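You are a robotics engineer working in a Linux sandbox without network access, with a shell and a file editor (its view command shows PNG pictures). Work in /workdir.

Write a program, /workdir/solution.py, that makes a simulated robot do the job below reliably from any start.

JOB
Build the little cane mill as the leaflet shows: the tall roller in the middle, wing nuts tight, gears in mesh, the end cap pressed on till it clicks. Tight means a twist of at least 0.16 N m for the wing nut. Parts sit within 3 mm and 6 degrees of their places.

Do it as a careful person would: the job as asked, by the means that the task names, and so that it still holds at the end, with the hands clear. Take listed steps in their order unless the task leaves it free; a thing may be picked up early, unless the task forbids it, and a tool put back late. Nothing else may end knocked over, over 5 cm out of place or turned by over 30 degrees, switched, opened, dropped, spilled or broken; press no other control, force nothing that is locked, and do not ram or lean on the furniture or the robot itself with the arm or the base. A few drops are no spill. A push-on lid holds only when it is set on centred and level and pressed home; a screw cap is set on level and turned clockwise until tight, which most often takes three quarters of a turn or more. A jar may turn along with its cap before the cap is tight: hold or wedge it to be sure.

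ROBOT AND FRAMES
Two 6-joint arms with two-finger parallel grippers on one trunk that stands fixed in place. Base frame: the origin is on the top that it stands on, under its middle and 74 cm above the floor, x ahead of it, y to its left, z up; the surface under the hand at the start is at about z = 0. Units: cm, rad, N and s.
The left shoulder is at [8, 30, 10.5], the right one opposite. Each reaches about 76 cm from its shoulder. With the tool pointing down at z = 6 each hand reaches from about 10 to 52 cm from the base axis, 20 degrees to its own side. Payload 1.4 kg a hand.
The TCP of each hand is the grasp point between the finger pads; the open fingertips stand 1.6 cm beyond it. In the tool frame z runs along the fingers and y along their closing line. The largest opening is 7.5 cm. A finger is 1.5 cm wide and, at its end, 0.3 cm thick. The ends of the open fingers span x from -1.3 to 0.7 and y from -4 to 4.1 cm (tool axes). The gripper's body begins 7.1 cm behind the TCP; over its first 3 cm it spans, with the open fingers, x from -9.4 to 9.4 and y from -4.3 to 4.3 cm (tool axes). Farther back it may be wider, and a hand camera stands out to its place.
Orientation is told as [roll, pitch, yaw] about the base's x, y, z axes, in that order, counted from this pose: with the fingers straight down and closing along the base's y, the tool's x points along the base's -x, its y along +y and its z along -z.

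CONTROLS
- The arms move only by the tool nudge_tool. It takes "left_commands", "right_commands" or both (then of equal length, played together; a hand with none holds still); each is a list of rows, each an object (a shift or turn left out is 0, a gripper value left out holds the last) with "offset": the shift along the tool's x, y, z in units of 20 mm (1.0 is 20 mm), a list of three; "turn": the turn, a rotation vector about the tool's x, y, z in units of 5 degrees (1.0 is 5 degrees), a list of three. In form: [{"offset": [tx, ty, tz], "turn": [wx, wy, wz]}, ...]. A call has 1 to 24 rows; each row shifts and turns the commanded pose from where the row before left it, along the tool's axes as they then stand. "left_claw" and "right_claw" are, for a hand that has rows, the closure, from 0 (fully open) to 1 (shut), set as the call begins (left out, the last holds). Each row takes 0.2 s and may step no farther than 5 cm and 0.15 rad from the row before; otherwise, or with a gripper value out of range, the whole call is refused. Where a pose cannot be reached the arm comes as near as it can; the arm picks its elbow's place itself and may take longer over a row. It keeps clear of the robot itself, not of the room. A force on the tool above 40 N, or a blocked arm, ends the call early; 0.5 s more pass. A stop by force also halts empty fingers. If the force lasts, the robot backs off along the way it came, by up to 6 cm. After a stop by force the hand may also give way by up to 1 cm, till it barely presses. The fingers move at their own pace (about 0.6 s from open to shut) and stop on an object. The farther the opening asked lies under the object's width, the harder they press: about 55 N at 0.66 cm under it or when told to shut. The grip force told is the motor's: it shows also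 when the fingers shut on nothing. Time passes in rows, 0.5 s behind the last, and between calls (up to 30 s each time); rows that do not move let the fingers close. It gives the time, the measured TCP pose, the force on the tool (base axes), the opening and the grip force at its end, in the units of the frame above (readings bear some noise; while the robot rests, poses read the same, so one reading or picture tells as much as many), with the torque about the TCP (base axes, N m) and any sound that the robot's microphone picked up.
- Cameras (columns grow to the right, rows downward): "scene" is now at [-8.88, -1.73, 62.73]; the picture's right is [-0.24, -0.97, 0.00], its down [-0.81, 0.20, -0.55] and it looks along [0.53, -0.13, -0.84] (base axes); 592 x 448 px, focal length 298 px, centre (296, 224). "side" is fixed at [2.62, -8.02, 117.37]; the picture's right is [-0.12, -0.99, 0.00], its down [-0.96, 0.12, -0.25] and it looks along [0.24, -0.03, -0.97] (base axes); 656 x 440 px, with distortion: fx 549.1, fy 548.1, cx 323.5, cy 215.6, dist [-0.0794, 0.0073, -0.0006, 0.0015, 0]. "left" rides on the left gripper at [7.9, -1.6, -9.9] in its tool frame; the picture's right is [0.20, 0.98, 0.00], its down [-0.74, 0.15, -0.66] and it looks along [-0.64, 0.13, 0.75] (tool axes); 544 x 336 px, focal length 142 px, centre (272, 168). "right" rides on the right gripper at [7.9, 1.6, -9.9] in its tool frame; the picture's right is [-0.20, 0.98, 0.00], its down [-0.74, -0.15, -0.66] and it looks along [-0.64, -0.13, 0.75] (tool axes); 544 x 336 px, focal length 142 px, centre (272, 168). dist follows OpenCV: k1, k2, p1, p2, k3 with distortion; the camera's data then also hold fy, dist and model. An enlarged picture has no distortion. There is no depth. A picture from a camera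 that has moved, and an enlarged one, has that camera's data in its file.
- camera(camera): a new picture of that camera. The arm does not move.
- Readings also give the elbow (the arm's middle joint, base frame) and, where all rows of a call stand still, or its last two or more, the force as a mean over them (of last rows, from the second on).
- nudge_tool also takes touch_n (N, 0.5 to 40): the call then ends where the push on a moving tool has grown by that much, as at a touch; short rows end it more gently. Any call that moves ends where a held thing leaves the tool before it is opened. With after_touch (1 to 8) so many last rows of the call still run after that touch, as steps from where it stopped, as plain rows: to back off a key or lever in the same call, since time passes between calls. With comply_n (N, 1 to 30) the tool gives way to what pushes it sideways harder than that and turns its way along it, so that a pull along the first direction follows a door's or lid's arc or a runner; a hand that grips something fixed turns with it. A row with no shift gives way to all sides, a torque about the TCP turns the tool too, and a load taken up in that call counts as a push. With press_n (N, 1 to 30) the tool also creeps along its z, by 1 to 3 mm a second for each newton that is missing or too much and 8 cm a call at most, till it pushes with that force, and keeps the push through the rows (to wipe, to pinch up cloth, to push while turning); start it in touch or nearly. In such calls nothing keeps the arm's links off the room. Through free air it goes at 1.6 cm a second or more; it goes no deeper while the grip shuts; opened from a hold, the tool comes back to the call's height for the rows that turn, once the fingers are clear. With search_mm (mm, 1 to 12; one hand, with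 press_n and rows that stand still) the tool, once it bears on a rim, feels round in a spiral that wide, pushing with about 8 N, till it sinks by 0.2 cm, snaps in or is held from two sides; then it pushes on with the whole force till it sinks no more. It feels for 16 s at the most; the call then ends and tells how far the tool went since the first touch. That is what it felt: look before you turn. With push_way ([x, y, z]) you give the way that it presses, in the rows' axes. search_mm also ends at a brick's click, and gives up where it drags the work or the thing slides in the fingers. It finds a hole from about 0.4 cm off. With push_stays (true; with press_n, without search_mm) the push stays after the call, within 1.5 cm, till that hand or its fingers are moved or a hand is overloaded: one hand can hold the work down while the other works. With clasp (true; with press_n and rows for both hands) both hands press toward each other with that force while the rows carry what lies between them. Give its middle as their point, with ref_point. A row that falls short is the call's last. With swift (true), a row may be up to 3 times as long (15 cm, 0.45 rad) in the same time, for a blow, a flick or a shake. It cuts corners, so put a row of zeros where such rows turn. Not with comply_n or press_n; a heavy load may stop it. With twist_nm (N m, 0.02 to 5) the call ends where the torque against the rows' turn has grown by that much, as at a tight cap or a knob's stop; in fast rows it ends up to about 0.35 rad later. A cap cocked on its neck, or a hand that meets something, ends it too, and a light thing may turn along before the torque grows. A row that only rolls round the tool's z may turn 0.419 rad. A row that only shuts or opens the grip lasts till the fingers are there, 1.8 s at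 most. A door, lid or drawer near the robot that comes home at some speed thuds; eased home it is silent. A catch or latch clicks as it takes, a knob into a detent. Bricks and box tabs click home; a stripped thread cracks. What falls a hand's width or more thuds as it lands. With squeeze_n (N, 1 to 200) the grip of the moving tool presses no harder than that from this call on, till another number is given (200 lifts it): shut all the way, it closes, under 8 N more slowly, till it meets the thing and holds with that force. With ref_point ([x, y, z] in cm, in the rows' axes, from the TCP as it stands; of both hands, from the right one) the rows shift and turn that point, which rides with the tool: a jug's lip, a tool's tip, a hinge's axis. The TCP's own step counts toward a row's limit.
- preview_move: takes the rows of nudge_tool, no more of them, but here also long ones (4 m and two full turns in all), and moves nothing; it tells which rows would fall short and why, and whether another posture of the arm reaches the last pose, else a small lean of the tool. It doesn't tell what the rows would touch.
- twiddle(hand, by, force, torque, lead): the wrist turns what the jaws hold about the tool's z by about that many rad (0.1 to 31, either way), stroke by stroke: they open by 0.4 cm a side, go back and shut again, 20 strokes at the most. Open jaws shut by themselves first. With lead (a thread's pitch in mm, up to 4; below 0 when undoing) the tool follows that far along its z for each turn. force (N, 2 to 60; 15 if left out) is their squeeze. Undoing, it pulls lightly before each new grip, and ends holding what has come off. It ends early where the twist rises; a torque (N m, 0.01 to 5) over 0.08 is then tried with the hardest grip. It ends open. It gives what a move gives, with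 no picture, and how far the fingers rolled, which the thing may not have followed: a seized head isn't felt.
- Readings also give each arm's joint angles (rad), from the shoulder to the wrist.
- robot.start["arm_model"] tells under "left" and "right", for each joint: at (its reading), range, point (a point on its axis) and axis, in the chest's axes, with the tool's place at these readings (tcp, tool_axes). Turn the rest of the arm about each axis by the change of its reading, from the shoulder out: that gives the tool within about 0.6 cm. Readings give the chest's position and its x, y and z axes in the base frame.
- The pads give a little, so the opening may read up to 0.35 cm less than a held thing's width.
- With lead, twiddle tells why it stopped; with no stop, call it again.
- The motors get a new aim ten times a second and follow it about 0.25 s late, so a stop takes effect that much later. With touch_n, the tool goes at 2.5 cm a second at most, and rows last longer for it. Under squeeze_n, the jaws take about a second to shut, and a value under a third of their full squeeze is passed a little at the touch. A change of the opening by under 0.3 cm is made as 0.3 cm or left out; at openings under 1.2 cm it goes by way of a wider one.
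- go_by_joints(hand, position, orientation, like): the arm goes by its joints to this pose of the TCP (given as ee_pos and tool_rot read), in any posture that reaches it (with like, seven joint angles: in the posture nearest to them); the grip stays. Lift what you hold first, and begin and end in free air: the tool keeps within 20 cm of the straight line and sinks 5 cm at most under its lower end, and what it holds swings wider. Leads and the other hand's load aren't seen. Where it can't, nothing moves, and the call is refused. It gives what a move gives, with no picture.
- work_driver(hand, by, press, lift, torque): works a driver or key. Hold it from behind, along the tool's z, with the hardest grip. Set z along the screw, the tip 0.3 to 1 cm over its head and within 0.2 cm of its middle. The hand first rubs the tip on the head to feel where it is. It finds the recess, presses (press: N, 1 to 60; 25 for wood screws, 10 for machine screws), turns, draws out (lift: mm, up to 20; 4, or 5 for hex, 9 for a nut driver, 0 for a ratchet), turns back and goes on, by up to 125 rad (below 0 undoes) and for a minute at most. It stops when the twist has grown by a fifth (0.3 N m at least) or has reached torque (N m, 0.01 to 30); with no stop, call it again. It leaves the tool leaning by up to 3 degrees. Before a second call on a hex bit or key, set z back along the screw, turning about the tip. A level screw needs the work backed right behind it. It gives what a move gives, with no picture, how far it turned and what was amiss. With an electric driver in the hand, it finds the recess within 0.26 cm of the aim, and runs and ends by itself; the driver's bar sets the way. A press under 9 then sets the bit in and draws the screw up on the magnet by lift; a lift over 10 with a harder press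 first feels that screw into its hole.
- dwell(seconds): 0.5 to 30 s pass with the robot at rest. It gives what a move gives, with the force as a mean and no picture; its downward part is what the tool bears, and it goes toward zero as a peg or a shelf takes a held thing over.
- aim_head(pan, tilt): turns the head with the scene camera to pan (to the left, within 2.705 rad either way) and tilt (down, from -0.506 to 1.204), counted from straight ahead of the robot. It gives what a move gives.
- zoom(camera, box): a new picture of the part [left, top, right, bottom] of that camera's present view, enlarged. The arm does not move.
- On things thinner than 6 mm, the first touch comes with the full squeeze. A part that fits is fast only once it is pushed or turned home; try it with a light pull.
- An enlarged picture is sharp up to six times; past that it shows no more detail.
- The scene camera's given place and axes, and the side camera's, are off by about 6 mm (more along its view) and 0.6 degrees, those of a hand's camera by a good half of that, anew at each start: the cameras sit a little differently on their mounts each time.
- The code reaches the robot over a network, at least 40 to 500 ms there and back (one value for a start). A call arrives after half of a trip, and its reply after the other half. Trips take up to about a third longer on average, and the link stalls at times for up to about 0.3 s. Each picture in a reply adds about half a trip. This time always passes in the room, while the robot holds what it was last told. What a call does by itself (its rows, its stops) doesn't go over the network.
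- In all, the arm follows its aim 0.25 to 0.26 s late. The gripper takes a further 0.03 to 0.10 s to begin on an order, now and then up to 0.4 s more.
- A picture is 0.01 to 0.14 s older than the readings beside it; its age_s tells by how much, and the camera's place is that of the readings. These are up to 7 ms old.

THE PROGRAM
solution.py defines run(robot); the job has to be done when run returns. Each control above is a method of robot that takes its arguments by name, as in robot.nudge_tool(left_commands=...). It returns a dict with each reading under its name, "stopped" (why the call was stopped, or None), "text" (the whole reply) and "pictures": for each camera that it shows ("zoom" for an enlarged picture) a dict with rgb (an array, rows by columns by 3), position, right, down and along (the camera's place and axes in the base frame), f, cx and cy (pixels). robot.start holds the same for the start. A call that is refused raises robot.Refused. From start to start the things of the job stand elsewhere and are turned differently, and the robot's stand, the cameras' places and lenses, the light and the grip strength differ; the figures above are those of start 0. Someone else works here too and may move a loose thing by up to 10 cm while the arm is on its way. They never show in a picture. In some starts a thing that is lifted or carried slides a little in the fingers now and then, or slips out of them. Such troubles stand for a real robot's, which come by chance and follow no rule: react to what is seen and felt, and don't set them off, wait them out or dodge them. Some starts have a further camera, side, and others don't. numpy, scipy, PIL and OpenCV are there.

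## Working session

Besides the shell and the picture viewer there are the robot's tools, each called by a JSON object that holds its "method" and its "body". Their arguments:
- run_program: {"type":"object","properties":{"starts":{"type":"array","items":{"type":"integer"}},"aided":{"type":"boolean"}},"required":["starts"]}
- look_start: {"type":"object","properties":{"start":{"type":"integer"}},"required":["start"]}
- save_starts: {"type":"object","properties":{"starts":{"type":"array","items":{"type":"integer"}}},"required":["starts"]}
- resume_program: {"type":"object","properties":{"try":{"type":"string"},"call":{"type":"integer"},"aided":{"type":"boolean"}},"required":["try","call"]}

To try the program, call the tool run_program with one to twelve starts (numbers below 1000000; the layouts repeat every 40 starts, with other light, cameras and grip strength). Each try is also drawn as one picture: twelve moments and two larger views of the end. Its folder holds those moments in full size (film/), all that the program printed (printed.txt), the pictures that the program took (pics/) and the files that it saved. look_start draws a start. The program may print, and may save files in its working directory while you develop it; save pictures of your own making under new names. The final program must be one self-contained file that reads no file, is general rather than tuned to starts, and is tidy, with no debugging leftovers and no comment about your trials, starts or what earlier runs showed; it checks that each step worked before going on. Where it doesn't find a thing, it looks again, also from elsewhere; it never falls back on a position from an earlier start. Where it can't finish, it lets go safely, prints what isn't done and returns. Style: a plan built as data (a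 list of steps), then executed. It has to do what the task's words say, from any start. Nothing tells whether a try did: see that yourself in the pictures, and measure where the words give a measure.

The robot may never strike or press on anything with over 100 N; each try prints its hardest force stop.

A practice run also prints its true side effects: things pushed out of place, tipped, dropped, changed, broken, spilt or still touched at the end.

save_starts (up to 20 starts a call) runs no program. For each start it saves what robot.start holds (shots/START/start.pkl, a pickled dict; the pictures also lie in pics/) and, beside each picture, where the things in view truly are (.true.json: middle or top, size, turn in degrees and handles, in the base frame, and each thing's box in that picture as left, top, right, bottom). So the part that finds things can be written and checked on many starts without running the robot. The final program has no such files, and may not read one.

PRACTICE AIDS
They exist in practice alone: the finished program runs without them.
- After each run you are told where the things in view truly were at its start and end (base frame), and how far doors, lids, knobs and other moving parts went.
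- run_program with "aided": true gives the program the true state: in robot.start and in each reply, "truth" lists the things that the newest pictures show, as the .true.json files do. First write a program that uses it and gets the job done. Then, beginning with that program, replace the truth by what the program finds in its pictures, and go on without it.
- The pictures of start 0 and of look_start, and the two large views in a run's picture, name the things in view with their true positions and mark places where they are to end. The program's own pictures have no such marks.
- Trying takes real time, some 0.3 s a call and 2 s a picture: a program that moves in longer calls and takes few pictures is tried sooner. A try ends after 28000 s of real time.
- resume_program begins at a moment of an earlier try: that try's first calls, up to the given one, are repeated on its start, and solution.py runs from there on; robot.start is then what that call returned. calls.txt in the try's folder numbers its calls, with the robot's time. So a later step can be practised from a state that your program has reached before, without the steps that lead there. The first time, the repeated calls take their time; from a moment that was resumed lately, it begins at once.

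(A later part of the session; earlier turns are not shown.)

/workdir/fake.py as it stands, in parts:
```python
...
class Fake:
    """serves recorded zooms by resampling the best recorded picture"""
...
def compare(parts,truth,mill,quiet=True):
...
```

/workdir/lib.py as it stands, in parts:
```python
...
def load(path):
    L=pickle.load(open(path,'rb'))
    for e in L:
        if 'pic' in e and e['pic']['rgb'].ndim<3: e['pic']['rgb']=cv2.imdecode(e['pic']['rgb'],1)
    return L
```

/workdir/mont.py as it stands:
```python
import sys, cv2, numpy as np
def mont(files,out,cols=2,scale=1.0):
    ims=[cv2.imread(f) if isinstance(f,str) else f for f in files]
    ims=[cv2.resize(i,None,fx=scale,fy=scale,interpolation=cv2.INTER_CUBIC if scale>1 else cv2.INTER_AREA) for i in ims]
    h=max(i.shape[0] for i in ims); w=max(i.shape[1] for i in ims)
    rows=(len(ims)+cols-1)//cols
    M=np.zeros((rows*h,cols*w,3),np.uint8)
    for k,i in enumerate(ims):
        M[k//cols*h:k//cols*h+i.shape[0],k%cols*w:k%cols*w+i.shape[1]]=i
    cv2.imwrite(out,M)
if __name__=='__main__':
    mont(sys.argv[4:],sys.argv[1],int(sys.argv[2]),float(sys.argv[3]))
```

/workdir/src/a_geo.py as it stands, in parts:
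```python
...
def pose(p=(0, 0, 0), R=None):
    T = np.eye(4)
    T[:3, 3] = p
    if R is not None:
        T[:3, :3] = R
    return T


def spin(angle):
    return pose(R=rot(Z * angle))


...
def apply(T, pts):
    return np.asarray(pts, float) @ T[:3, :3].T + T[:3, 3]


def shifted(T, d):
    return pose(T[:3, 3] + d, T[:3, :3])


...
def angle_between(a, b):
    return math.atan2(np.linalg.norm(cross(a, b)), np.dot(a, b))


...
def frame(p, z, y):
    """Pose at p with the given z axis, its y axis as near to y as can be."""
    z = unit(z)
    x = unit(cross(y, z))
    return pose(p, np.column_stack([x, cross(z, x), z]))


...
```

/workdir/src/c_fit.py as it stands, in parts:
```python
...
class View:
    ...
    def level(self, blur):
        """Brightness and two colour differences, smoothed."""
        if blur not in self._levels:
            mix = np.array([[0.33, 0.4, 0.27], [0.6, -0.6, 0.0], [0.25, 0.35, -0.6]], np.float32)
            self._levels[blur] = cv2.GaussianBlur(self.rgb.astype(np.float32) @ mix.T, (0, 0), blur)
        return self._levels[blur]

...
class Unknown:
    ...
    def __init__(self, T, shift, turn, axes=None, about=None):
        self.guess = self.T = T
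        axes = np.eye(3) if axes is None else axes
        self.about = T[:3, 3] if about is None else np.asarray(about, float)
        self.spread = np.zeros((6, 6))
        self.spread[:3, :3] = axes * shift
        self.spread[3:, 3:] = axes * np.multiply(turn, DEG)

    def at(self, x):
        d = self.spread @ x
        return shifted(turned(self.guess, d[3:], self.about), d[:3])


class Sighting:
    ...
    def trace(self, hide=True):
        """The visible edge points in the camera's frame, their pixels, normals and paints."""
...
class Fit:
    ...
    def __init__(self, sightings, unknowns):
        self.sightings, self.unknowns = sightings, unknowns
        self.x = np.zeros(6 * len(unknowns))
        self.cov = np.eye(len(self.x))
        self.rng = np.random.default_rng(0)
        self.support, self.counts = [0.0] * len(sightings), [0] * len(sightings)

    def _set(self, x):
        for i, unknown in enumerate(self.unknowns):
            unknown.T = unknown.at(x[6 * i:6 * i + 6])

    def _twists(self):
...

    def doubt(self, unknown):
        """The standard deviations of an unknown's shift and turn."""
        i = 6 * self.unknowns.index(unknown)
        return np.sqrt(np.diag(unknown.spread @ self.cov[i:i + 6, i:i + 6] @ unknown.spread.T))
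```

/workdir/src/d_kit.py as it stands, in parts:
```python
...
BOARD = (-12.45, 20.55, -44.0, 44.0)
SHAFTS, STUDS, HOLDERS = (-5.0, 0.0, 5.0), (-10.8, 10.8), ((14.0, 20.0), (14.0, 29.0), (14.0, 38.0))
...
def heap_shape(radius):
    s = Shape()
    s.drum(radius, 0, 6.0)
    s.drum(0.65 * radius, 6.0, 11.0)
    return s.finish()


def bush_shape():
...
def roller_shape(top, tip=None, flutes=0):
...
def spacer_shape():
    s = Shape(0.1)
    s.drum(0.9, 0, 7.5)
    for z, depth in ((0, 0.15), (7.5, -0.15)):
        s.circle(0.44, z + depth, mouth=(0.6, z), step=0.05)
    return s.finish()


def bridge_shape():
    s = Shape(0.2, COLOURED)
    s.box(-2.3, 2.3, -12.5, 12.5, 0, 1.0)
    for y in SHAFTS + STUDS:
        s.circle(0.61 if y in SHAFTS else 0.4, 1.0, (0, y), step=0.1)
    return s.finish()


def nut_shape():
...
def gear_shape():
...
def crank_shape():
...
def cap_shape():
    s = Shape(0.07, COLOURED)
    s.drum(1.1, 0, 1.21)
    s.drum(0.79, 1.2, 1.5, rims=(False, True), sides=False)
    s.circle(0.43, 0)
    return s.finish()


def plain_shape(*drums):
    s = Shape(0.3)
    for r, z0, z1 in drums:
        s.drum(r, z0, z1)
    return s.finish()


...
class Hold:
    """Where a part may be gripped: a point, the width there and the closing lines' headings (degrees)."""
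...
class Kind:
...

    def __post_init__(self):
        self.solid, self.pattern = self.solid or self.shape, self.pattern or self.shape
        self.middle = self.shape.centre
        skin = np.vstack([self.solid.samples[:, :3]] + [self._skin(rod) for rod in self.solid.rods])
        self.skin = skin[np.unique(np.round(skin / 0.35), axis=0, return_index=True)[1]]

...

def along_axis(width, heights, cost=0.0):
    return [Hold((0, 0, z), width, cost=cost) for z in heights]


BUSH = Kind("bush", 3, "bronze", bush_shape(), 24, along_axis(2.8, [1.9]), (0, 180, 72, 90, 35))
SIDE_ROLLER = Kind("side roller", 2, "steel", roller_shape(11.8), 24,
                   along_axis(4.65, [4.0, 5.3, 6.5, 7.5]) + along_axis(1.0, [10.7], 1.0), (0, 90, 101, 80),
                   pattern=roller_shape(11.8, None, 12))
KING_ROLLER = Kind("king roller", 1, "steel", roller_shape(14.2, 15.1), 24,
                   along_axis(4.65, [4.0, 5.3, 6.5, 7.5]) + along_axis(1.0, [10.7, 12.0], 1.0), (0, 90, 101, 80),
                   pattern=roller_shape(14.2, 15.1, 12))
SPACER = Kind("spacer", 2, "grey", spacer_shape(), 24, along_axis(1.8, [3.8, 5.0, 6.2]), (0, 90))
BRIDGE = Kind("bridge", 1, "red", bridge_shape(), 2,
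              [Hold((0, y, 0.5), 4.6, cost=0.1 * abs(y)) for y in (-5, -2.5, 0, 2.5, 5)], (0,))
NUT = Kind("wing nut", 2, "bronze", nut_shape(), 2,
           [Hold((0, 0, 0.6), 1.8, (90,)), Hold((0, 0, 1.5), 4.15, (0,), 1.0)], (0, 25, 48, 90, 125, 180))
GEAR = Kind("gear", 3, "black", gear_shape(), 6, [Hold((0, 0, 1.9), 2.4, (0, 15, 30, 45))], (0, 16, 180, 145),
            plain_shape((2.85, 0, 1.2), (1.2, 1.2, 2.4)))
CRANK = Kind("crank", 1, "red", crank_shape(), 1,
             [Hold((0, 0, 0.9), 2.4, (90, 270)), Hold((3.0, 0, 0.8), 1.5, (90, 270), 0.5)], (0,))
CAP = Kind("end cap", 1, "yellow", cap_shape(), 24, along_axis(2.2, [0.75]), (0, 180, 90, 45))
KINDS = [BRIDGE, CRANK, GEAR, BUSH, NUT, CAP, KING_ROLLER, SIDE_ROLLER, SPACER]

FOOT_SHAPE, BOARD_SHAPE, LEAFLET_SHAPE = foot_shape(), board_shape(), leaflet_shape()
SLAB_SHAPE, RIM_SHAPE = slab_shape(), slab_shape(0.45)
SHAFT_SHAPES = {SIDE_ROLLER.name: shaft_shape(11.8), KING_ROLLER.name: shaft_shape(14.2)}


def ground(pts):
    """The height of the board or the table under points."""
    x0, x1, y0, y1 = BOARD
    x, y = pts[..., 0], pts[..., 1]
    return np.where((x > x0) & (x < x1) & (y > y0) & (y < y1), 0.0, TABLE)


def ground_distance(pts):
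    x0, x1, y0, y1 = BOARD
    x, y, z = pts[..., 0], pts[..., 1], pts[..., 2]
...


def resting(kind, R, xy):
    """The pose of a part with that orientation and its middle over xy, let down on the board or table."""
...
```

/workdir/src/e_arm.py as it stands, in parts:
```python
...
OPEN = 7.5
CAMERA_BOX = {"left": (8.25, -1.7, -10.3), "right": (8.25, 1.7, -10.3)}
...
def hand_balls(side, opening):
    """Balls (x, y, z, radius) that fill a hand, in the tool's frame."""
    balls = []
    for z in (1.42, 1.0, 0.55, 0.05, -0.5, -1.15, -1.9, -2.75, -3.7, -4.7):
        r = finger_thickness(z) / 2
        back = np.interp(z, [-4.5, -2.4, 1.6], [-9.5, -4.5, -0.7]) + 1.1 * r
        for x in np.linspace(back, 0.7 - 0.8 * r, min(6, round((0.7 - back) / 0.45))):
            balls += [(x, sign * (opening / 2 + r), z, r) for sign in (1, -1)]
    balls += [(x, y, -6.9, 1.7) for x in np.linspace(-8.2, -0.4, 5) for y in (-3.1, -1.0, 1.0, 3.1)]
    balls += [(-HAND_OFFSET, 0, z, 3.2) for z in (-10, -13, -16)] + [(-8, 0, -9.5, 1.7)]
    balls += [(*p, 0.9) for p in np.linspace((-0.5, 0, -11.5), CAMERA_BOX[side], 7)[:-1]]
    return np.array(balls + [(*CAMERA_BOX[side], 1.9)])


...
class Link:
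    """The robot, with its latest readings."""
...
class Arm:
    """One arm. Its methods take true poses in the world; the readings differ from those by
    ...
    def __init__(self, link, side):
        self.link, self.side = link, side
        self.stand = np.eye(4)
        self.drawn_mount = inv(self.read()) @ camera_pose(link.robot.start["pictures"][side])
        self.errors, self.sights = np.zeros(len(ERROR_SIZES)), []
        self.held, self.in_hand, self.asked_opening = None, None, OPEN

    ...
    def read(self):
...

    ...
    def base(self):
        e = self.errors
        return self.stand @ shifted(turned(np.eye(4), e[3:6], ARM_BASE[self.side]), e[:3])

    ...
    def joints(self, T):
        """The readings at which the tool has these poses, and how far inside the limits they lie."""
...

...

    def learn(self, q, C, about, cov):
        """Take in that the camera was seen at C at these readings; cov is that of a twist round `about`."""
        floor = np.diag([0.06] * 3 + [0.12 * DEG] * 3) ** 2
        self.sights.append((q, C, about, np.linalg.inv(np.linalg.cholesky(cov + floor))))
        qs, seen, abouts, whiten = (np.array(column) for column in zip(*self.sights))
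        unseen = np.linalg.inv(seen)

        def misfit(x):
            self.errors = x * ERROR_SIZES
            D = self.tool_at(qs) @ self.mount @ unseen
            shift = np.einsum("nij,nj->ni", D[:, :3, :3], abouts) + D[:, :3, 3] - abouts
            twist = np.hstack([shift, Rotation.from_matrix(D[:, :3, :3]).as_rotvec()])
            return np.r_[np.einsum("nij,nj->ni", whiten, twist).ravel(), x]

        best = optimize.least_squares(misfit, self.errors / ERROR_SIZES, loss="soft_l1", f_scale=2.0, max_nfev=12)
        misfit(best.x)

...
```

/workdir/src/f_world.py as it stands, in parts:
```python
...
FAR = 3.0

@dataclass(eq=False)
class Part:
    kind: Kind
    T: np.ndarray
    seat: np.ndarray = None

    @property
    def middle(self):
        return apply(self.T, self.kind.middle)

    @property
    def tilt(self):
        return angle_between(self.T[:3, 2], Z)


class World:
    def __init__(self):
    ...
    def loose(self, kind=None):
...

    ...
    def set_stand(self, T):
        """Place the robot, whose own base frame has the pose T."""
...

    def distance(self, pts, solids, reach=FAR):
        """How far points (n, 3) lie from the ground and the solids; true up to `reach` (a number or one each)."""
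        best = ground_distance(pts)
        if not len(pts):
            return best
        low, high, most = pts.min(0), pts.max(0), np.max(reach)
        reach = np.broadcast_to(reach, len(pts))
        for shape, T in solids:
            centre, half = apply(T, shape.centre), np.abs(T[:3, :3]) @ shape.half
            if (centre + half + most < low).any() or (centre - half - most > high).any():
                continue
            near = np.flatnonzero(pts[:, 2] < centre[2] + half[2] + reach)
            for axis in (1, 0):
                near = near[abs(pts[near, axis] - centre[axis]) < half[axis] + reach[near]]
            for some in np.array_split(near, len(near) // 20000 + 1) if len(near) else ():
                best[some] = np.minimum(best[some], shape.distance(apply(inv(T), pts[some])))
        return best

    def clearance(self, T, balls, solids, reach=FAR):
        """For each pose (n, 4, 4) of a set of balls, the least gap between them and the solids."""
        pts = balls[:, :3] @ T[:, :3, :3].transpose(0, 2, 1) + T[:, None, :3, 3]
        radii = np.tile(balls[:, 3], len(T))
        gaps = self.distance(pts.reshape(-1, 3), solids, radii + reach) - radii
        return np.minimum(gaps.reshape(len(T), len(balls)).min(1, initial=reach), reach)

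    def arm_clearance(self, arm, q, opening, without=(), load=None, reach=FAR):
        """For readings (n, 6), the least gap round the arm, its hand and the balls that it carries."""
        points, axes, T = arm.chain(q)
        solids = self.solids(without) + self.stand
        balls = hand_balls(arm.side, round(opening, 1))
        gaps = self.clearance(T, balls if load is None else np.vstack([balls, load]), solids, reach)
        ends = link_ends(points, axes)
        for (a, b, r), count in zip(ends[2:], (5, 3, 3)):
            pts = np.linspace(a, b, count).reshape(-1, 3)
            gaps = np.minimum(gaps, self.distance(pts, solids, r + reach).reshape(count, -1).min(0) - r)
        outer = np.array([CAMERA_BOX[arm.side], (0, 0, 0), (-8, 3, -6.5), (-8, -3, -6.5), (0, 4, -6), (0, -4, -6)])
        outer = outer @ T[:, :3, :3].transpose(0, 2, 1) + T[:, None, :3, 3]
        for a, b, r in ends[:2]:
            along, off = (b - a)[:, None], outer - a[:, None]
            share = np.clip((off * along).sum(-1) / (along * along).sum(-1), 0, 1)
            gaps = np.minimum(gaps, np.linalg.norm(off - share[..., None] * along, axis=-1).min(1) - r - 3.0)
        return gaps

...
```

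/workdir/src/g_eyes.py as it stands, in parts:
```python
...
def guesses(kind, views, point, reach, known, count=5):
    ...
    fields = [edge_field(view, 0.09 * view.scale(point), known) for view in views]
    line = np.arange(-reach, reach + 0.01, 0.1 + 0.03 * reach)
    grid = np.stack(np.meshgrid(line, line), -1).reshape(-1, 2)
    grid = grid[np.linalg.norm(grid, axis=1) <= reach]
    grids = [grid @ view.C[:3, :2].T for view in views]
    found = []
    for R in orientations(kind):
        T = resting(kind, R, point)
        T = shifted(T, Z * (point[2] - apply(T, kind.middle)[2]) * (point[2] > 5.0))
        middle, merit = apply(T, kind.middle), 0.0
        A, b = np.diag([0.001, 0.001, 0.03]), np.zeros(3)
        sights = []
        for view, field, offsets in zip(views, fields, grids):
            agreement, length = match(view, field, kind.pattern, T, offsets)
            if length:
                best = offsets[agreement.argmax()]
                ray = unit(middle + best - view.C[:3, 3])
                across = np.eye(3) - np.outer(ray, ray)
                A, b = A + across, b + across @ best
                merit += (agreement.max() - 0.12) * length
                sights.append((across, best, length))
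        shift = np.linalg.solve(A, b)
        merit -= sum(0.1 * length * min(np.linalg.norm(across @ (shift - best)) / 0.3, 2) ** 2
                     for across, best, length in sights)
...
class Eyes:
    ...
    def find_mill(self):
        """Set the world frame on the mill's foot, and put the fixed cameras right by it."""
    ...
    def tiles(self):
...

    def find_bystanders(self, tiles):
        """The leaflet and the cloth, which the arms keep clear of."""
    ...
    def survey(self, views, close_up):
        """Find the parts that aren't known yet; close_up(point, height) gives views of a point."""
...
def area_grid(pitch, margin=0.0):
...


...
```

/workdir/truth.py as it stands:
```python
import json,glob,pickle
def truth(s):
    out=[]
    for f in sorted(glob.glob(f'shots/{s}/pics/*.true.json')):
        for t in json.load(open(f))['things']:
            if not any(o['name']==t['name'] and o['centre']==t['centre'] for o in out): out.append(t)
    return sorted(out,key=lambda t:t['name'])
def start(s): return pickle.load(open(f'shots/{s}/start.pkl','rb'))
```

```bash
cd /workdir && python3 - <<'E'
p='src/g_eyes.py'; s=open(p).read()
s=s.replace("            if length:\n","            if agreement.max() > 0.12:\n")
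s=s.replace('''        T = shifted(T, Z * (point[2] - apply(T, kind.middle)[2]) * (point[2] > 5.0))
''','')
open(p,'w').write(s)
p='src/d_kit.py'; s=open(p).read()
a=s.index("@dataclass(eq=False)\nclass Kind"); b=s.index("    def __post_init__")
s=s[:a]+'''@dataclass(eq=False)
class Kind:
    """A kind of part. It looks the same after 1/turns of a turn round its axis (24: it is round).
    It may be found at these tilts, and be laid down at the first tilt of a pair to rest at the second."""
    name: str
    count: int
    colour: str
    shape: Shape
    turns: int
    holds: list
    tilts: tuple
    lays: tuple = ((0, 0),)
    solid: Shape = None
    pattern: Shape = None

'''+s[b:]
a=s.index("def along_axis"); b=s.index("KINDS =")
s=s[:a]+'''def along_axis(width, heights, cost=0.0):
    return [Hold((0, 0, z), width, cost=cost) for z in heights]


def roller_kind(name, count, top, tip, shaft_holds):
    holds = [Hold((0, 0, z), 4.65, cost=0.15 * abs(z - 5.4)) for z in (4.2, 5.4, 6.6, 7.7)]
    return Kind(name, count, "steel", roller_shape(top, tip), 24, holds + along_axis(1.1, shaft_holds, 0.3),
                (0, 90, 101, 80), ((90, 90),), pattern=roller_shape(top, tip, 12))


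BUSH = Kind("bush", 3, "bronze", bush_shape(), 24, along_axis(2.8, [1.9]), (0, 180, 72, 90, 35),
            ((0, 0), (15, 0), (72, 72), (88, 72), (102, 72)))
SIDE_ROLLER = roller_kind("side roller", 2, 11.8, None, [10.6])
KING_ROLLER = roller_kind("king roller", 1, 14.2, 15.1, [10.8, 12.4])
SPACER = Kind("spacer", 2, "grey", spacer_shape(), 24, along_axis(1.8, [3.8, 5.0, 6.2]), (0, 90), ((0, 0), (90, 90)))
BRIDGE = Kind("bridge", 1, "red", bridge_shape(), 2,
              [Hold((0, y, 0.5), 4.6, cost=0.15 * abs(y)) for y in (-4, -2, 0, 2, 4)], (0,))
NUT = Kind("wing nut", 2, "bronze", nut_shape(), 2,
           [Hold((0, 0, 0.7), 1.8, (90,)), Hold((0, 0, 1.55), 4.15, (0,), 0.6)], (0, 25, 48, 90, 125, 180),
           ((0, 0), (15, 0), (90, 90)))
GEAR = Kind("gear", 3, "black", gear_shape(), 6, [Hold((0, 0, 2.0), 2.4, (0, 15, 30, 45))], (0, 16, 180, 145),
            solid=plain_shape((2.85, 0, 1.2), (1.2, 1.2, 2.4)))
CRANK = Kind("crank", 1, "red", crank_shape(), 1,
             [Hold((0, 0, 0.9), 2.4, (90, 270), 0.5)] + [Hold((x, 0, 0.8), 1.5, (90, 270)) for x in (3.5, 6.0)], (0,))
CAP = Kind("end cap", 1, "yellow", cap_shape(), 24, along_axis(2.2, [0.75]), (0, 180, 90, 45),
           ((0, 0), (20, 0), (90, 90), (78, 90), (102, 90)))
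'''+s[b:]
open(p,'w').write(s)
p='src/e_arm.py'; s=open(p).read()
s=s.replace('''    balls += [(x, y, -6.9, 1.7) for''','''    balls += [(x, y, -7.0, 2.0) for''').replace("(-HAND_OFFSET, 0, z, 3.2)","(-HAND_OFFSET, 0, z, 3.5)").replace("(-8, 0, -9.5, 1.7)","(-8, 0, -9.5, 2.0)").replace("(*p, 0.9) for p in","(*p, 1.2) for p in").replace("(*CAMERA_BOX[side], 1.9)","(*CAMERA_BOX[side], 2.2)")
open(p,'w').write(s)
E
cat > src/h_plan.py <<'E'


# ---------------------------------------------------------------- choosing grips and ways

APPROACH = 4.0
REGRASP_COST = 4.0


@dataclass
class Spot:
    """A pose in which a part is picked up or let go, good as well after each 1/turns of a turn round its axis.
    The part comes and goes by way of these heights over it. Let go there, it comes to lie at `rest`."""
    T: np.ndarray
    turns: int
    heights: tuple = (0.0, 2.5)
    rest: "Spot" = None
    cost: float = 0.0
    socket: bool = False

    def poses(self):
        return self.T @ np.array([spin(2 * math.pi * k / self.turns) for k in range(self.turns)])


@dataclass
class Grips:
    """Poses of the tool in a part's frame, with the part's width there and a cost for each."""
    poses: np.ndarray
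    widths: np.ndarray
    costs: np.ndarray


def room_to_open(width):
    return min(OPEN, round(width + 1.4, 1))


@lru_cache(maxsize=None)
def grips_of(kind):
    found = []
    for hold in kind.holds:
        balls = hand_balls("right", hold.width + 0.3), hand_balls("left", hold.width + 0.3)
        balls = np.vstack([np.vstack(balls) - (0, 0, back, 0) for back in (0, 1, 2, 3)])
        for bearing, lean in itertools.product(hold.headings, range(-175, 180, 5) if kind.turns == 2 else range(-170, 181, 10)):
            y = rot(Z * bearing * DEG) @ X
            R = frame((0, 0, 0), rot(y * lean * DEG) @ -Z, y)[:3, :3]
            for depth, cost in ((1.35, 0.9), (1.1, 0.4), (0.7, 0.1), (0.2, 0.0)):
                G = pose(hold.point - R @ (0.3 * depth - 0.45, 0, depth), R)
                if (kind.solid.distance(apply(G, balls[:, :3])) - balls[:, 3]).min() > 0.08:
                    found.append((G, hold.width, hold.cost + cost))
    return Grips(*(np.array(column) for column in zip(*found)))


def levelled(kind, T):
    """The same pose of a round part, turned so that its x axis is level."""
    if kind.turns < 24 or math.hypot(T[2, 0], T[2, 1]) < 0.05:
        return T
    return T @ spin(math.atan2(-T[2, 0], T[2, 1]))


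def rate(world, arm, part, spot, grips):
    """For each grip, what it costs to have it at a spot, and the part's pose there at that cost."""
    places = spot.poses()
    tools = (places[:, None] @ grips.poses).reshape(-1, 4, 4)
    widths, costs = np.tile(grips.widths, len(places)), np.full(len(tools), np.inf)
    hanging = (widths > 1.2) | (part.kind.colour != "steel") | (spot.T[2, 2] > 0.9)
    alive = np.flatnonzero((tools[:, 2, 2] < 0.2) & (abs(tools[:, 2, 1]) < 0.6) & hanging)
    moves = [pose(Z * height) for height in spot.heights]
    stations = np.array([move @ tools[alive] for move in moves] + [moves[0] @ tools[alive] @ pose(-Z * APPROACH)])
    q, room = arm.joints(stations)
    room = room.min(0)
    keep = room > 0.07
    alive, q, room, stations = alive[keep], q[:, keep], room[keep], stations[:, keep]
    for width in np.unique(widths[alive]):
        some = np.flatnonzero(widths[alive] == width)
        some = some[world.clearance(stations[0, some], hand_balls(arm.side, room_to_open(width)), []) > 0.1]
        gaps = np.full(len(some), 1.0)
        for station in q:
            gaps = np.minimum(gaps, world.arm_clearance(arm, station[some], room_to_open(width), [part], reach=1.0))
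            some, gaps = some[gaps > 0.1], gaps[gaps > 0.1]
        costs[alive[some]] = 0.15 / gaps + 0.1 / room[some] + 1.5 * tools[alive[some], 2, 1] ** 2
    costs = costs.reshape(len(places), -1)
    return costs.min(0) + spot.cost, places[costs.argmin(0)]


def free_places(world, part, count=3):
    """Places on the board or the table with room to lay a part down and take it again."""
    xy, size = area_grid(2.0).reshape(-1, 2), part.kind.shape.radius
    x0, x1, y0, y1 = BOARD
    beyond = np.maximum(np.maximum(x0 - xy[:, 0], xy[:, 0] - x1), np.maximum(y0 - xy[:, 1], xy[:, 1] - y1))
    solids = world.solids([part]) + world.stand
    room = np.min([World.distance_to(np.column_stack([xy, ground(xy) + z]), solids, 12.0) for z in (0.5, 3.0)], 0)
    usable = (room > size + 1.0) & (abs(beyond) > size + 0.5) & (xy[:, 0] > -18) & (xy[:, 0] < 28) & (abs(xy[:, 1]) < 46)
    reaches = [np.linalg.norm(xy - apply(arm.stand, ARM_BASE[arm.side])[:2], axis=1) for arm in world.arms.values()]
    places = []
    for reach in reaches + [np.maximum(*reaches)]:
        merit = np.where(usable, np.minimum(room - size, 6.0) - 0.25 * abs(reach - 31) - 1.5 * (beyond > 0), -np.inf)
        for _ in range(count - 1):
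            if merit.max() > -np.inf:
                places.append(xy[merit.argmax()])
                merit[np.linalg.norm(xy - places[-1], axis=1) < 8] = -np.inf
    return np.unique(places, axis=0)


def way_stations(world, part):
    """Spots where a part can be let go to be taken anew."""
    kind, spots = part.kind, []
    for xy in free_places(world, part):
        for bearing in range(0, 360, 30):
            rests = {}
            for let_go, rest in kind.lays:
                if rest == let_go == 0 and bearing >= (360 // kind.turns if kind.turns < 6 else 1):
                    continue
                T = resting(kind, rot(Z * bearing * DEG) @ rot(X * let_go * DEG), xy)
                spot = Spot(T, kind.turns if let_go == 0 else 2, cost=0.04 * abs(let_go - rest) + 0.5 * (rest > 0))
                if rest not in rests and rest == 0 and let_go:
                    rests[0] = next(s for s in reversed(spots) if s.T[2, 2] > 0.999)
                spot.rest = rests.setdefault(rest, spot)
                spots.append(spot)
    if kind.colour == "steel":
        for xy in HOLDERS:
            if World.distance_to(np.array([(*xy, 5.0)]), world.solids([part], False), 9.0)[0] > 2.8:
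                spots.append(Spot(pose((*xy, 0.1)), 24, (0.0, 3.0), socket=True, cost=0.5))
                spots[-1].rest = spots[-1]
    return spots


class Route:
    """How to get a part to a goal: in one grip if that is easy, else by way of other spots."""

    def __init__(self, world, part, goal, avoid=()):
        self.world, self.part, self.grips = world, part, grips_of(part.kind)
        part.T = levelled(part.kind, part.T)
        lying = part.kind.turns == 24 and 50 * DEG < part.tilt < 130 * DEG
        start = Spot(part.T, 2 if lying else part.kind.turns, (0.0, 3.0))
        self.spots, self.onward = [goal], np.zeros(1)
        take, poses = self._rate(start)
        for side, tool in avoid:
            turn = np.trace((poses @ self.grips.poses)[:, :3, :3] @ tool[:3, :3].T, axis1=1, axis2=2)
            take = take + 3.0 * (turn > 2.85) * np.repeat([arm == side for arm in world.arms], len(self.grips.costs))
        take = take + np.tile(self.grips.costs, 2)
        put = self._rate(goal)[0][None]
        if (take + put[0]).min() > REGRASP_COST + 2.0:
            put = self._add_stations(put)
        total = take + (put + self.onward[:, None]).min(0)
        best = int(total.argmin())
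        self.cost, self.arm = total[best], list(world.arms.values())[best // len(self.grips.costs)]
        self.grip, self.width = self.grips.poses[best % len(self.grips.costs)], self.grips.widths[best % len(self.grips.costs)]
        self.start = poses[best]

    def _rate(self, spot):
        rated = [rate(self.world, arm, self.part, spot, self.grips) for arm in self.world.arms.values()]
        return [np.concatenate(column) for column in zip(*rated)]

    def _add_stations(self, put):
        stations = way_stations(self.world, self.part)
        self.spots += stations
        put = np.vstack([put] + [self._rate(spot)[0] for spot in stations])
        rests = [1 + [id(s) for s in stations].index(id(spot.rest)) for spot in stations]
        take = put[rests] + np.tile(self.grips.costs, 2) + REGRASP_COST
        self.onward = np.r_[0.0, np.full(len(stations), np.inf)]
        for _ in range(4):
            self.onward[1:] = (take + (put + self.onward[:, None]).min(0)).min(1)
        return put

    def next_spot(self, grip):
        """Where to let the part go, as it is gripped now: the spot and the part's pose there."""
        grips, options = Grips(grip[None], np.array([self.width]), np.zeros(1)), []
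        for index in np.argsort(self.onward):
            if self.onward[index] < min([option[0] for option in options], default=np.inf):
                cost, poses = rate(self.world, self.arm, self.part, self.spots[index], grips)
                options.append((cost[0] + self.onward[index], self.spots[index], poses[0]))
        cost, spot, T = min(options, key=lambda option: option[0])
        return (spot, T) if cost < np.inf else (None, None)
E
python3 - <<'E'
p='/workdir/src/f_world.py'; s=open(p).read()
s=s.replace('''    def distance(self, pts, solids, reach=FAR):
        """How far points (n, 3) lie from the ground and the solids; true up to `reach` (a number or one each)."""
        best = ground_distance(pts)
        if not len(pts):
''','''    def distance(self, pts, solids, reach=FAR):
        return np.minimum(ground_distance(pts), self.distance_to(pts, solids, reach))

    @staticmethod
    def distance_to(pts, solids, reach=FAR):
        """How far points (n, 3) lie from the solids; true up to `reach` (a number, or one for each)."""
        best = np.full(len(pts), 99.0)
        if not len(pts):
''')
s=s.replace("gaps.reshape(len(T), len(balls))","gaps.reshape(len(T), len(balls))").replace(".reshape(count, -1).min(0)",".reshape(count, len(q)).min(0)")
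open(p,'w').write(s)
E
python3 -c "
from truth import *
for t in truth(6): print(t)
for t in truth(5): print(t) if t['tilt']>5 else 0
"; head -c 600 shots/6/pics/000_scene.true.json
```

```text
{'name': 'bridge plate', 'centre': [47.5, -22.0, 2.5], 'size': [25.0, 4.6, 1.0], 'yaw': -90.0, 'tilt': 0, 'foot_top_z': [2.0, 3.0], 'box': [0, 118, 9, 129]}
{'name': 'bronze bush', 'centre': [34.3, 17.9, 2.4], 'size': [2.8, 2.8, 2.3], 'yaw': 123.0, 'tilt': 0, 'foot_top_z': [1.2, 3.5], 'box': [159, 32, 192, 67]}
{'name': 'bronze bush', 'centre': [36.6, 0.1, 2.4], 'size': [2.8, 2.8, 2.3], 'yaw': 14.0, 'tilt': 0, 'foot_top_z': [1.2, 3.5], 'box': [0, 17, 25, 47]}
{'name': 'bronze bush', 'centre': [18.8, 6.5, 1.2], 'size': [2.8, 2.8, 2.3], 'yaw': 134.0, 'tilt': 75, 'foot_top_z': [-0.7, 3.2]}
{'name': 'end cap', 'centre': [28.5, -67.5, 0.8], 'size': [2.2, 2.2, 1.5], 'yaw': -2.0, 'tilt': 0, 'foot_top_z': [0.0, 1.5]}
{'name': 'iron gear', 'centre': [49.7, -40.8, 2.4], 'size': [5.7, 5.7, 2.4], 'yaw': -78.0, 'tilt': 0, 'foot_top_z': [1.2, 3.6]}
{'name': 'iron gear', 'centre': [46.5, -51.0, 2.4], 'size': [5.7, 5.7, 2.4], 'yaw': -90.0, 'tilt': 0, 'foot_top_z': [1.2, 3.6]}
{'name': 'iron gear', 'centre': [45.0, -58.7, 2.4], 'size': [5.7, 5.7, 2.4], 'yaw': 76.0, 'tilt': 0, 'foot_top_z': [1.2, 3.6]}
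{'name': 'king roller', 'centre': [52.5, -12.3, 3.5], 'size': [4.7, 4.7, 15.1], 'yaw': 3.0, 'tilt': 90, 'foot_top_z': [0.9, 6.1], 'box': [0, 129, 52, 162]}
{'name': 'mill crank', 'centre': [33.6, -53.5, 4.7], 'size': [15.6, 2.5, 7.0], 'yaw': -133.0, 'tilt': 0, 'foot_top_z': [1.2, 8.2]}
{'name': 'side roller', 'centre': [41.7, 20.8, 7.1], 'size': [4.7, 4.7, 11.8], 'yaw': -95.0, 'tilt': 0, 'foot_top_z': [1.2, 13.0], 'box': [163, 104, 225, 169]}
{'name': 'side roller', 'centre': [52.0, 9.3, 7.1], 'size': [4.7, 4.7, 11.8], 'yaw': 112.0, 'tilt': 0, 'foot_top_z': [1.2, 13.0], 'box': [86, 152, 159, 214]}
{'name': 'spacer tube', 'centre': [27.0, 6.0, 5.0], 'size': [1.8, 1.7, 7.5], 'yaw': -90.0, 'tilt': 0, 'foot_top_z': [1.2, 8.7]}
{'name': 'spacer tube', 'centre': [27.0, -2.0, 5.0], 'size': [1.8, 1.7, 7.5], 'yaw': -90.0, 'tilt': 0, 'foot_top_z': [1.2, 8.7]}
{'name': 'wing nut', 'centre': [18.8, -21.5, 1.5], 'size': [4.2, 1.8, 2.1], 'yaw': 180.0, 'tilt': 48, 'foot_top_z': [-0.8, 3.7]}
{'name': 'wing nut', 'centre': [17.2, -62.7, 0.8], 'size': [4.2, 1.8, 2.1], 'yaw': -79.0, 'tilt': 125, 'foot_top_z': [-0.6, 2.1]}
{'name': 'end cap', 'centre': [16.6, -48.2, 0.8], 'size': [2.2, 2.2, 1.5], 'yaw': 19.0, 'tilt': 180, 'foot_top_z': [0.0, 1.5]}
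{'name': 'side roller', 'centre': [57.2, 15.2, 2.8], 'size': [4.7, 4.7, 11.8], 'yaw': 56.0, 'tilt': 100, 'foot_top_z': [-1.4, 6.9], 'box': [169, 161, 198, 189]}
{'name': 'wing nut', 'centre': [17.0, -12.4, 0.8], 'size': [4.2, 1.8, 2.1], 'yaw': -75.0, 'tilt': 125, 'foot_top_z': [-0.6, 2.1]}
{"time_s": 0.0, "things": [{"name": "bronze bush", "centre": [34.3, 17.9, 2.4], "size": [2.8, 2.8, 2.3], "yaw": 123.0, "tilt": 0, "foot_top_z": [1.2, 3.5], "box": [134, 268, 149, 282]}, {"name": "side roller", "centre": [41.7, 20.8, 7.1], "size": [4.7, 4.7, 11.8], "yaw": -95.0, "tilt": 0, "foot_top_z": [1.2, 13.0], "box": [101, 226, 137, 261]}, {"name": "iron gear", "centre": [49.7, -40.8, 2.4], "size": [5.7, 5.7, 2.4], "yaw": -78.0, "tilt": 0, "foot_top_z": [1.2, 3.6], "box": [332, 166, 351, 179]}, {"name": "bronze bush", "centre": [36.6, 0.1, 2.4], "size": [2.8, 2.8, 2.3], "yaw": 14.0, "tilt
```

```bash
cd /workdir && python3 - <<'E'
p='src/c_fit.py'; s=open(p).read()
s=s.replace("        self.guess = self.T = T\n","        self.guess, self.T, self.x = T, T, np.zeros(6)\n")
s=s.replace("self.x = np.zeros(6 * len(unknowns))","self.x = np.concatenate([unknown.x for unknown in unknowns])")
s=s.replace("            unknown.T = unknown.at(x[6 * i:6 * i + 6])\n","            unknown.x = x[6 * i:6 * i + 6]\n            unknown.T = unknown.at(unknown.x)\n")
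a=s.index("    def doubt(self")
s=s[:a]+'''    def doubt(self, unknown):
        """The covariance of an unknown's shift and turn."""
        i = 6 * self.unknowns.index(unknown)
        return unknown.spread @ self.cov[i:i + 6, i:i + 6] @ unknown.spread.T
'''
open(p,'w').write(s)
p='src/e_arm.py'; s=open(p).read()
s=s.replace("        self.stand = np.eye(4)\n","        self.stand, self.bias = np.eye(4), np.eye(4)\n")
s=s.replace("return self.stand @ shifted(","return self.bias @ self.stand @ shifted(")
s=s.replace('''    def learn(self''','''    def seen_at(self, T):
        """Take in where the tool truly is; this holds for the poses near by."""
        self.bias = T @ inv(self.tool) @ self.bias

    def learn(self''')
open(p,'w').write(s)
E
cat > tmp/s2.py <<'E'
exec(open('fake.py').read())
say=lambda *a:None
for st in map(int,sys.argv[1:]):
    r=Fake(st); link=Link(r); w=World(); w.arms={s:Arm(link,s) for s in('left','right')}; e=Eyes(link,w)
    e.find_mill(); tiles=e.tiles(); e.find_bystanders(tiles)
    e.survey(tiles,e.shoot_fixed); print(st,compare(w.parts,r.truth,r.mill))
    pickle.dump(dict(parts=[(p.kind.name,p.T) for p in w.parts],leaflet=w.fixtures[2][1],heap=[(s.half[0],T) for s,T in w.fixtures[3:]],stand=w.stand[0][1]),open('tmp/world%d.pkl'%st,'wb'))
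E
export OMP_NUM_THREADS=1 OPENBLAS_NUM_THREADS=1; python3 tmp/s2.py 44 45 46 51 53 > tmp/o1.txt 2>&1 & python3 tmp/s2.py 56 58 65 74 78 > tmp/o2.txt 2>&1; wait; cat tmp/o1.txt tmp/o2.txt | cut -c1-250
cat > src/i_steps.py <<'E'


# ---------------------------------------------------------------- the plan


@dataclass(eq=False)
class Step:
    """A part to build in: its seat, how far over that it comes free, and how far short of it it may be let go."""
    name: str
    kind: Kind
    seat: tuple
    entry: float
    spare: float = 0.0
    skill: str = "slip_on"
    part: Part = None


PLAN = [
    Step("middle bush", BUSH, (0, 0, 1.0), 1.5, 0.4),
    Step("right bush", BUSH, (0, -5, 1.0), 1.5, 0.4),
    Step("left bush", BUSH, (0, 5, 1.0), 1.5, 0.4),
    Step("tall roller", KING_ROLLER, (0, 0, 1.3), 2.0),
    Step("right roller", SIDE_ROLLER, (0, -5, 1.3), 2.0),
    Step("left roller", SIDE_ROLLER, (0, 5, 1.3), 2.0),
    Step("right spacer", SPACER, (0, -10.8, 2.5), 10.4, 0.5),
    Step("left spacer", SPACER, (0, 10.8, 2.5), 10.4, 0.5),
    Step("bridge", BRIDGE, (0, 0, 10.0), 6.4, 0.3, "lay_bridge"),
    Step("right wing nut", NUT, (0, -10.8, 11.0), 1.9, 1.5, "screw_on"),
    Step("left wing nut", NUT, (0, 10.8, 11.0), 1.9, 1.5, "screw_on"),
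    Step("middle gear", GEAR, (0, 0, 11.0), 5.4, 0.0, "key_on"),
    Step("right gear", GEAR, (0, -5, 11.0), 2.1, 0.0, "key_on"),
    Step("left gear", GEAR, (0, 5, 11.0), 2.1, 0.0, "key_on"),
    Step("crank", CRANK, (0, 0, 13.4), 3.0, 0.2, "key_on"),
    Step("end cap", CAP, (0, 0, 15.3), 1.1, 0.3, "press_on"),
]
HOVER = 1.0


def goal_of(step):
    top = step.entry + HOVER
    return Spot(pose(step.seat), 2 if step.kind is BRIDGE else 24, (step.spare, (step.spare + top) / 2, top), socket=True)
E
cat > tmp/pl.py <<'E'
exec(open('fake.py').read())
KN={k.name:k for k in KINDS}
def world_of(st):
    r=Fake(44); link=Link(r); w=World(); w.arms={s:Arm(link,s) for s in('left','right')}; d=pickle.load(open('tmp/world%d.pkl'%st,'rb'))
    w.set_stand(d['stand']); w.parts=[Part(KN[n],T) for n,T in d['parts']]; w.fixtures+=[(LEAFLET_SHAPE,d['leaflet'])]+[(heap_shape(r),T) for r,T in d['heap']]
    return w
def lean(T): return '%.0f%s'%(angle_between(T[:3,2],-Z)/DEG,'b' if T[2,0]<0 else 't')
if __name__=='__main__':
  for st in map(int,sys.argv[1:]):
    w=world_of(st); out=[]; t00=time.time()
    for step in PLAN:
        if not w.loose(step.kind): continue
        goal=goal_of(step); o=step.name+':'
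        for k in range(5):
            t0=time.time(); r=min((Route(w,p,goal) for p in w.loose(step.kind)),key=lambda r:r.cost); p=r.part
            if r.cost==np.inf: o+=' FAIL %s t%.0f'%(p.middle.round(0),p.tilt/DEG); break
            spot,T=r.next_spot(r.grip); o+=' %s%.1f t%.0f w%.1f %s>%s'%(r.arm.side[0],r.cost,p.tilt/DEG,r.width,lean(r.start@r.grip),lean(T@r.grip))
            if spot is goal: break
            p.T=spot.rest.T; o+=' H' if spot.socket else ''
        p.T=p.seat=goal.T
        if k or r.cost>3: out.append(o)
    print(st,inv(w.stand[0][1])[:2,3].round(0),'%.0fs'%(time.time()-t00)); print('  '+'\n  '.join(out),flush=True)
E
python3 -c "
from lib import *
for k in KINDS: t=time.time(); print(k.name,len(grips_of(k).costs),'%.1f'%(time.time()-t),end='; ')"; python3 tmp/pl.py 44
```

```text
44 []
45 []
46 []
51 []
53 []
56 []
58 []
65 []
74 ['MISS wing nut [-15.6 -35.1  -0.3] tilt 90']
78 ['MISS side roller [21.2 27.1  4.7] tilt 0', 'EXTRA side roller [28.635 12.708  0.825]']
bridge 662 0.2; crank 424 0.3; gear 60 0.1; bush 144 0.0; wing nut 568 0.2; end cap 144 0.0; king roller 598 0.3; side roller 571 0.2; spacer 418 0.0; 44 [33. -3.] 32s
  left bush: FAIL [18. 49. -0.] t179
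  tall roller: FAIL [31. 25.  1.] t89
  left roller: l8.1 t90 w4.7 20t>70b H l0.8 t0 w1.1 50b>50b
  left wing nut: l7.3 t1 w4.2 1b>0t r1.6 t0 w4.2 45b>45b
```

```bash
cd /workdir && python3 - <<'E'
p='src/h_plan.py'; s=open(p).read()
s=s.replace('''        lying = part.kind.turns == 24 and 50 * DEG < part.tilt < 130 * DEG
        start = Spot(part.T, 2 if lying else part.kind.turns, (0.0, 3.0))
''','''        start = Spot(part.T, part.kind.turns, (0.0, 3.0))
''')
s=s.replace("if rest == let_go == 0 and bearing >= (360 // kind.turns if kind.turns < 6 else 1):","if let_go % 180 == 0 and bearing >= (360 // kind.turns if kind.turns < 6 else 1):")
s=s.replace("kind.turns if let_go == 0 else 2,","kind.turns if let_go % 180 == 0 else 2,")
open(p,'w').write(s)
p='src/d_kit.py'; s=open(p).read()
s=s.replace("(88, 72), (102, 72)))","(88, 72), (102, 72), (180, 180)))").replace("(78, 90), (102, 90)))","(78, 90), (102, 90), (180, 180)))")
open(p,'w').write(s)
E
cat > tmp/pl2.py <<'E'
__name__='x'; exec(open('tmp/pl.py').read())
w=world_of(44); 
for kind,tilts in((BUSH,(180,102,88,72,0)),(CAP,(180,102,90,0)),(NUT,(0,90,125))):
  p=w.loose(kind)[0]; g=grips_of(kind); a=w.arms['right']; th=np.degrees(np.arctan2(-g.poses[:,2,0],-g.poses[:,2,2])).round()
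  for t in tilts:
    ok={}
    for b in range(0,360,30):
        T=resting(kind,rot(Z*b*DEG)@rot(X*t*DEG),(-5,-22)); c,P=rate(w,a,p,Spot(T,24 if t%180==0 and kind.turns>2 else 2),g)
        for i in np.flatnonzero(c<9): ok.setdefault(g.widths[i],set()).add(int(th[i]))
    print(kind.name,t,{k:sorted(v) for k,v in ok.items()})
E
python3 tmp/pl2.py
```

```text
Traceback (most recent call last):
  File "/workdir/tmp/pl2.py", line 1, in <module>
    __name__='x'; exec(open('tmp/pl.py').read())
                  ~~~~^^^^^^^^^^^^^^^^^^^^^^^^^^
  File "<string>", line 1, in <module>
  File "<string>", line 1, in <module>
  File "<string>", line 3, in <module>
  File "/workdir/src/h_plan.py", line 9, in <module>
    @dataclass
     ^^^^^^^^^
AttributeError: 'NoneType' object has no attribute '__dict__'. Did you mean: '__dir__'?
```

```bash
cd /workdir && sed -i 's/rest: "Spot" = None/rest: object = None/' src/h_plan.py && python3 tmp/pl2.py
```

```text
bush 180 {np.float64(2.8): [-180]}
bush 102 {np.float64(2.8): [-130, -120, -110, -100, -90, -80, -70, -60, -50, 70, 80, 90, 100, 110, 120, 130, 140, 150]}
bush 88 {np.float64(2.8): [-120, -110, -100, -90, -80, -70, -60, -50, -40, 60, 70, 80, 90, 100, 110, 120, 130, 140]}
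bush 72 {np.float64(2.8): [-100, -90, -80, -70, -60, -50, -40, -30, -20, 40, 50, 60, 70, 80, 90, 100, 110, 120]}
bush 0 {np.float64(2.8): [-40, -30, -20, -10, 0, 10, 20, 30, 40, 50]}
end cap 180 {np.float64(2.2): [-180, -170, -160, -150, -140, 150, 160, 170]}
end cap 102 {np.float64(2.2): [-130, -120, -110, -100, -90, -80, -70, -60, -50, 70, 80, 90, 100, 110, 120, 130, 140, 150]}
end cap 90 {np.float64(2.2): [-120, -110, -100, -90, -80, -70, -60, -50, -40, 60, 70, 80, 90, 100, 110, 120, 130, 140]}
end cap 0 {np.float64(2.2): [-30, -20, -10, 0, 10, 20, 30, 40]}
wing nut 0 {np.float64(1.8): [-30, -25, -20, -15, -10, -5, 0, 5, 10, 15, 20, 25, 30, 35], np.float64(4.15): [-35, -30, -25, -20, -15, -10, -5, 0, 5, 10, 15, 20, 25, 30, 35, 40, 45, 50, 55]}
wing nut 90 {np.float64(4.15): [-120, -115, -110, -105, -100, -95, -90, -85, -80, -75, -70, -65, -60, -55, -50, -45, -40, 60, 65, 70, 75, 80, 85, 90, 95, 100, 105, 110, 115, 120, 125, 130, 135, 140]}
wing nut 125 {np.float64(4.15): [-135, -130, -125, -120, -115, 115, 120, 125, 130, 135]}
```

```bash
cd /workdir && python3 - <<'E'
p='src/d_kit.py'; s=open(p).read()
s=s.replace("24, along_axis(2.8, [1.9]), (0, 180","24, along_axis(2.8, [1.9]) + along_axis(1.8, [0.6], 0.3), (0, 180")
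s=s.replace("along_axis(2.2, [0.75])","along_axis(2.2, [0.5, 0.9])")
open(p,'w').write(s)
E
export OMP_NUM_THREADS=1 OPENBLAS_NUM_THREADS=1; python3 tmp/pl.py 44 45 46 51 53 > tmp/o1.txt 2>&1 & python3 tmp/pl.py 56 58 65 74 78 > tmp/o2.txt 2>&1; wait; cat tmp/o1.txt tmp/o2.txt | cut -c1-250
```

```text
44 [33. -3.] 42s
  left bush: l9.2 t179 w1.8 30t>48b r1.5 t72 w2.8 42b>30t
  tall roller: FAIL [31. 25.  1.] t89
  left roller: l7.3 t90 w4.7 25t>70b H l0.8 t0 w1.1 50b>50b
  left wing nut: l7.3 t1 w4.2 1b>0t r1.6 t0 w4.2 45b>45b
45 [ 33. -12.] 35s
  left roller: l12.6 t100 w4.7 30b>40b l6.7 t90 w4.7 30t>60b H l0.8 t0 w1.1 50b>50b
  left wing nut: r10.5 t126 w4.2 1b>35t r2.1 t90 w4.2 0t>90b
  end cap: r8.2 t176 w2.2 26t>48b l1.2 t90 w2.2 0t>90b
46 [ 33. -21.] 21s
  tall roller: FAIL [20. 10.  2.] t90
  bridge: FAIL [15.  0.  1.] t0
  left wing nut: r10.6 t127 w4.2 2t>35b l2.0 t90 w4.2 0t>90b
51 [ 33. -12.] 38s
  left bush: l9.7 t179 w1.8 49b>28t l1.4 t72 w2.8 22t>50b
  tall roller: FAIL [24. 11.  1.] t91
  left wing nut: FAIL [-14. -17.  -0.] t4
53 [ 33. -22.] 22s
  left roller: l7.4 t90 w4.7 25t>70b H l0.8 t0 w1.1 60b>60b
  bridge: FAIL [15. -0.  1.] t0
  left wing nut: FAIL [-16. -23.  -0.] t93
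56 [33. -2.] 18s
  tall roller: FAIL [31. 36.  1.] t90
  left roller: l6.6 t90 w4.7 40b>50t H l0.8 t0 w1.1 50b>50b
58 [33. -2.] 31s
  left bush: l9.5 t180 w1.8 30t>48b r1.5 t72 w2.8 42b>30t
  tall roller: FAIL [25. 26.  1.] t102
  left wing nut: r7.8 t3 w1.8 3b>0t l1.6 t0 w4.2 30b>30b
65 [ 32. -22.] 11s
  tall roller: FAIL [24. 11.  1.] t90
  bridge: FAIL [15.  0.  1.] t0
74 [28. -7.] 17s
  right wing nut: FAIL [-14. -14.  -0.] t1
78 [ 33. -22.] 25s
  tall roller: FAIL [26. 23.  1.] t101
  right roller: l12.6 t90 w4.7 30b>30b r6.7 t90 w4.7 40b>50t H r0.8 t0 w1.1 50b>50b
  left roller: FAIL [29. 13.  1.] t90
  bridge: FAIL [15. -0.  1.] t0
```

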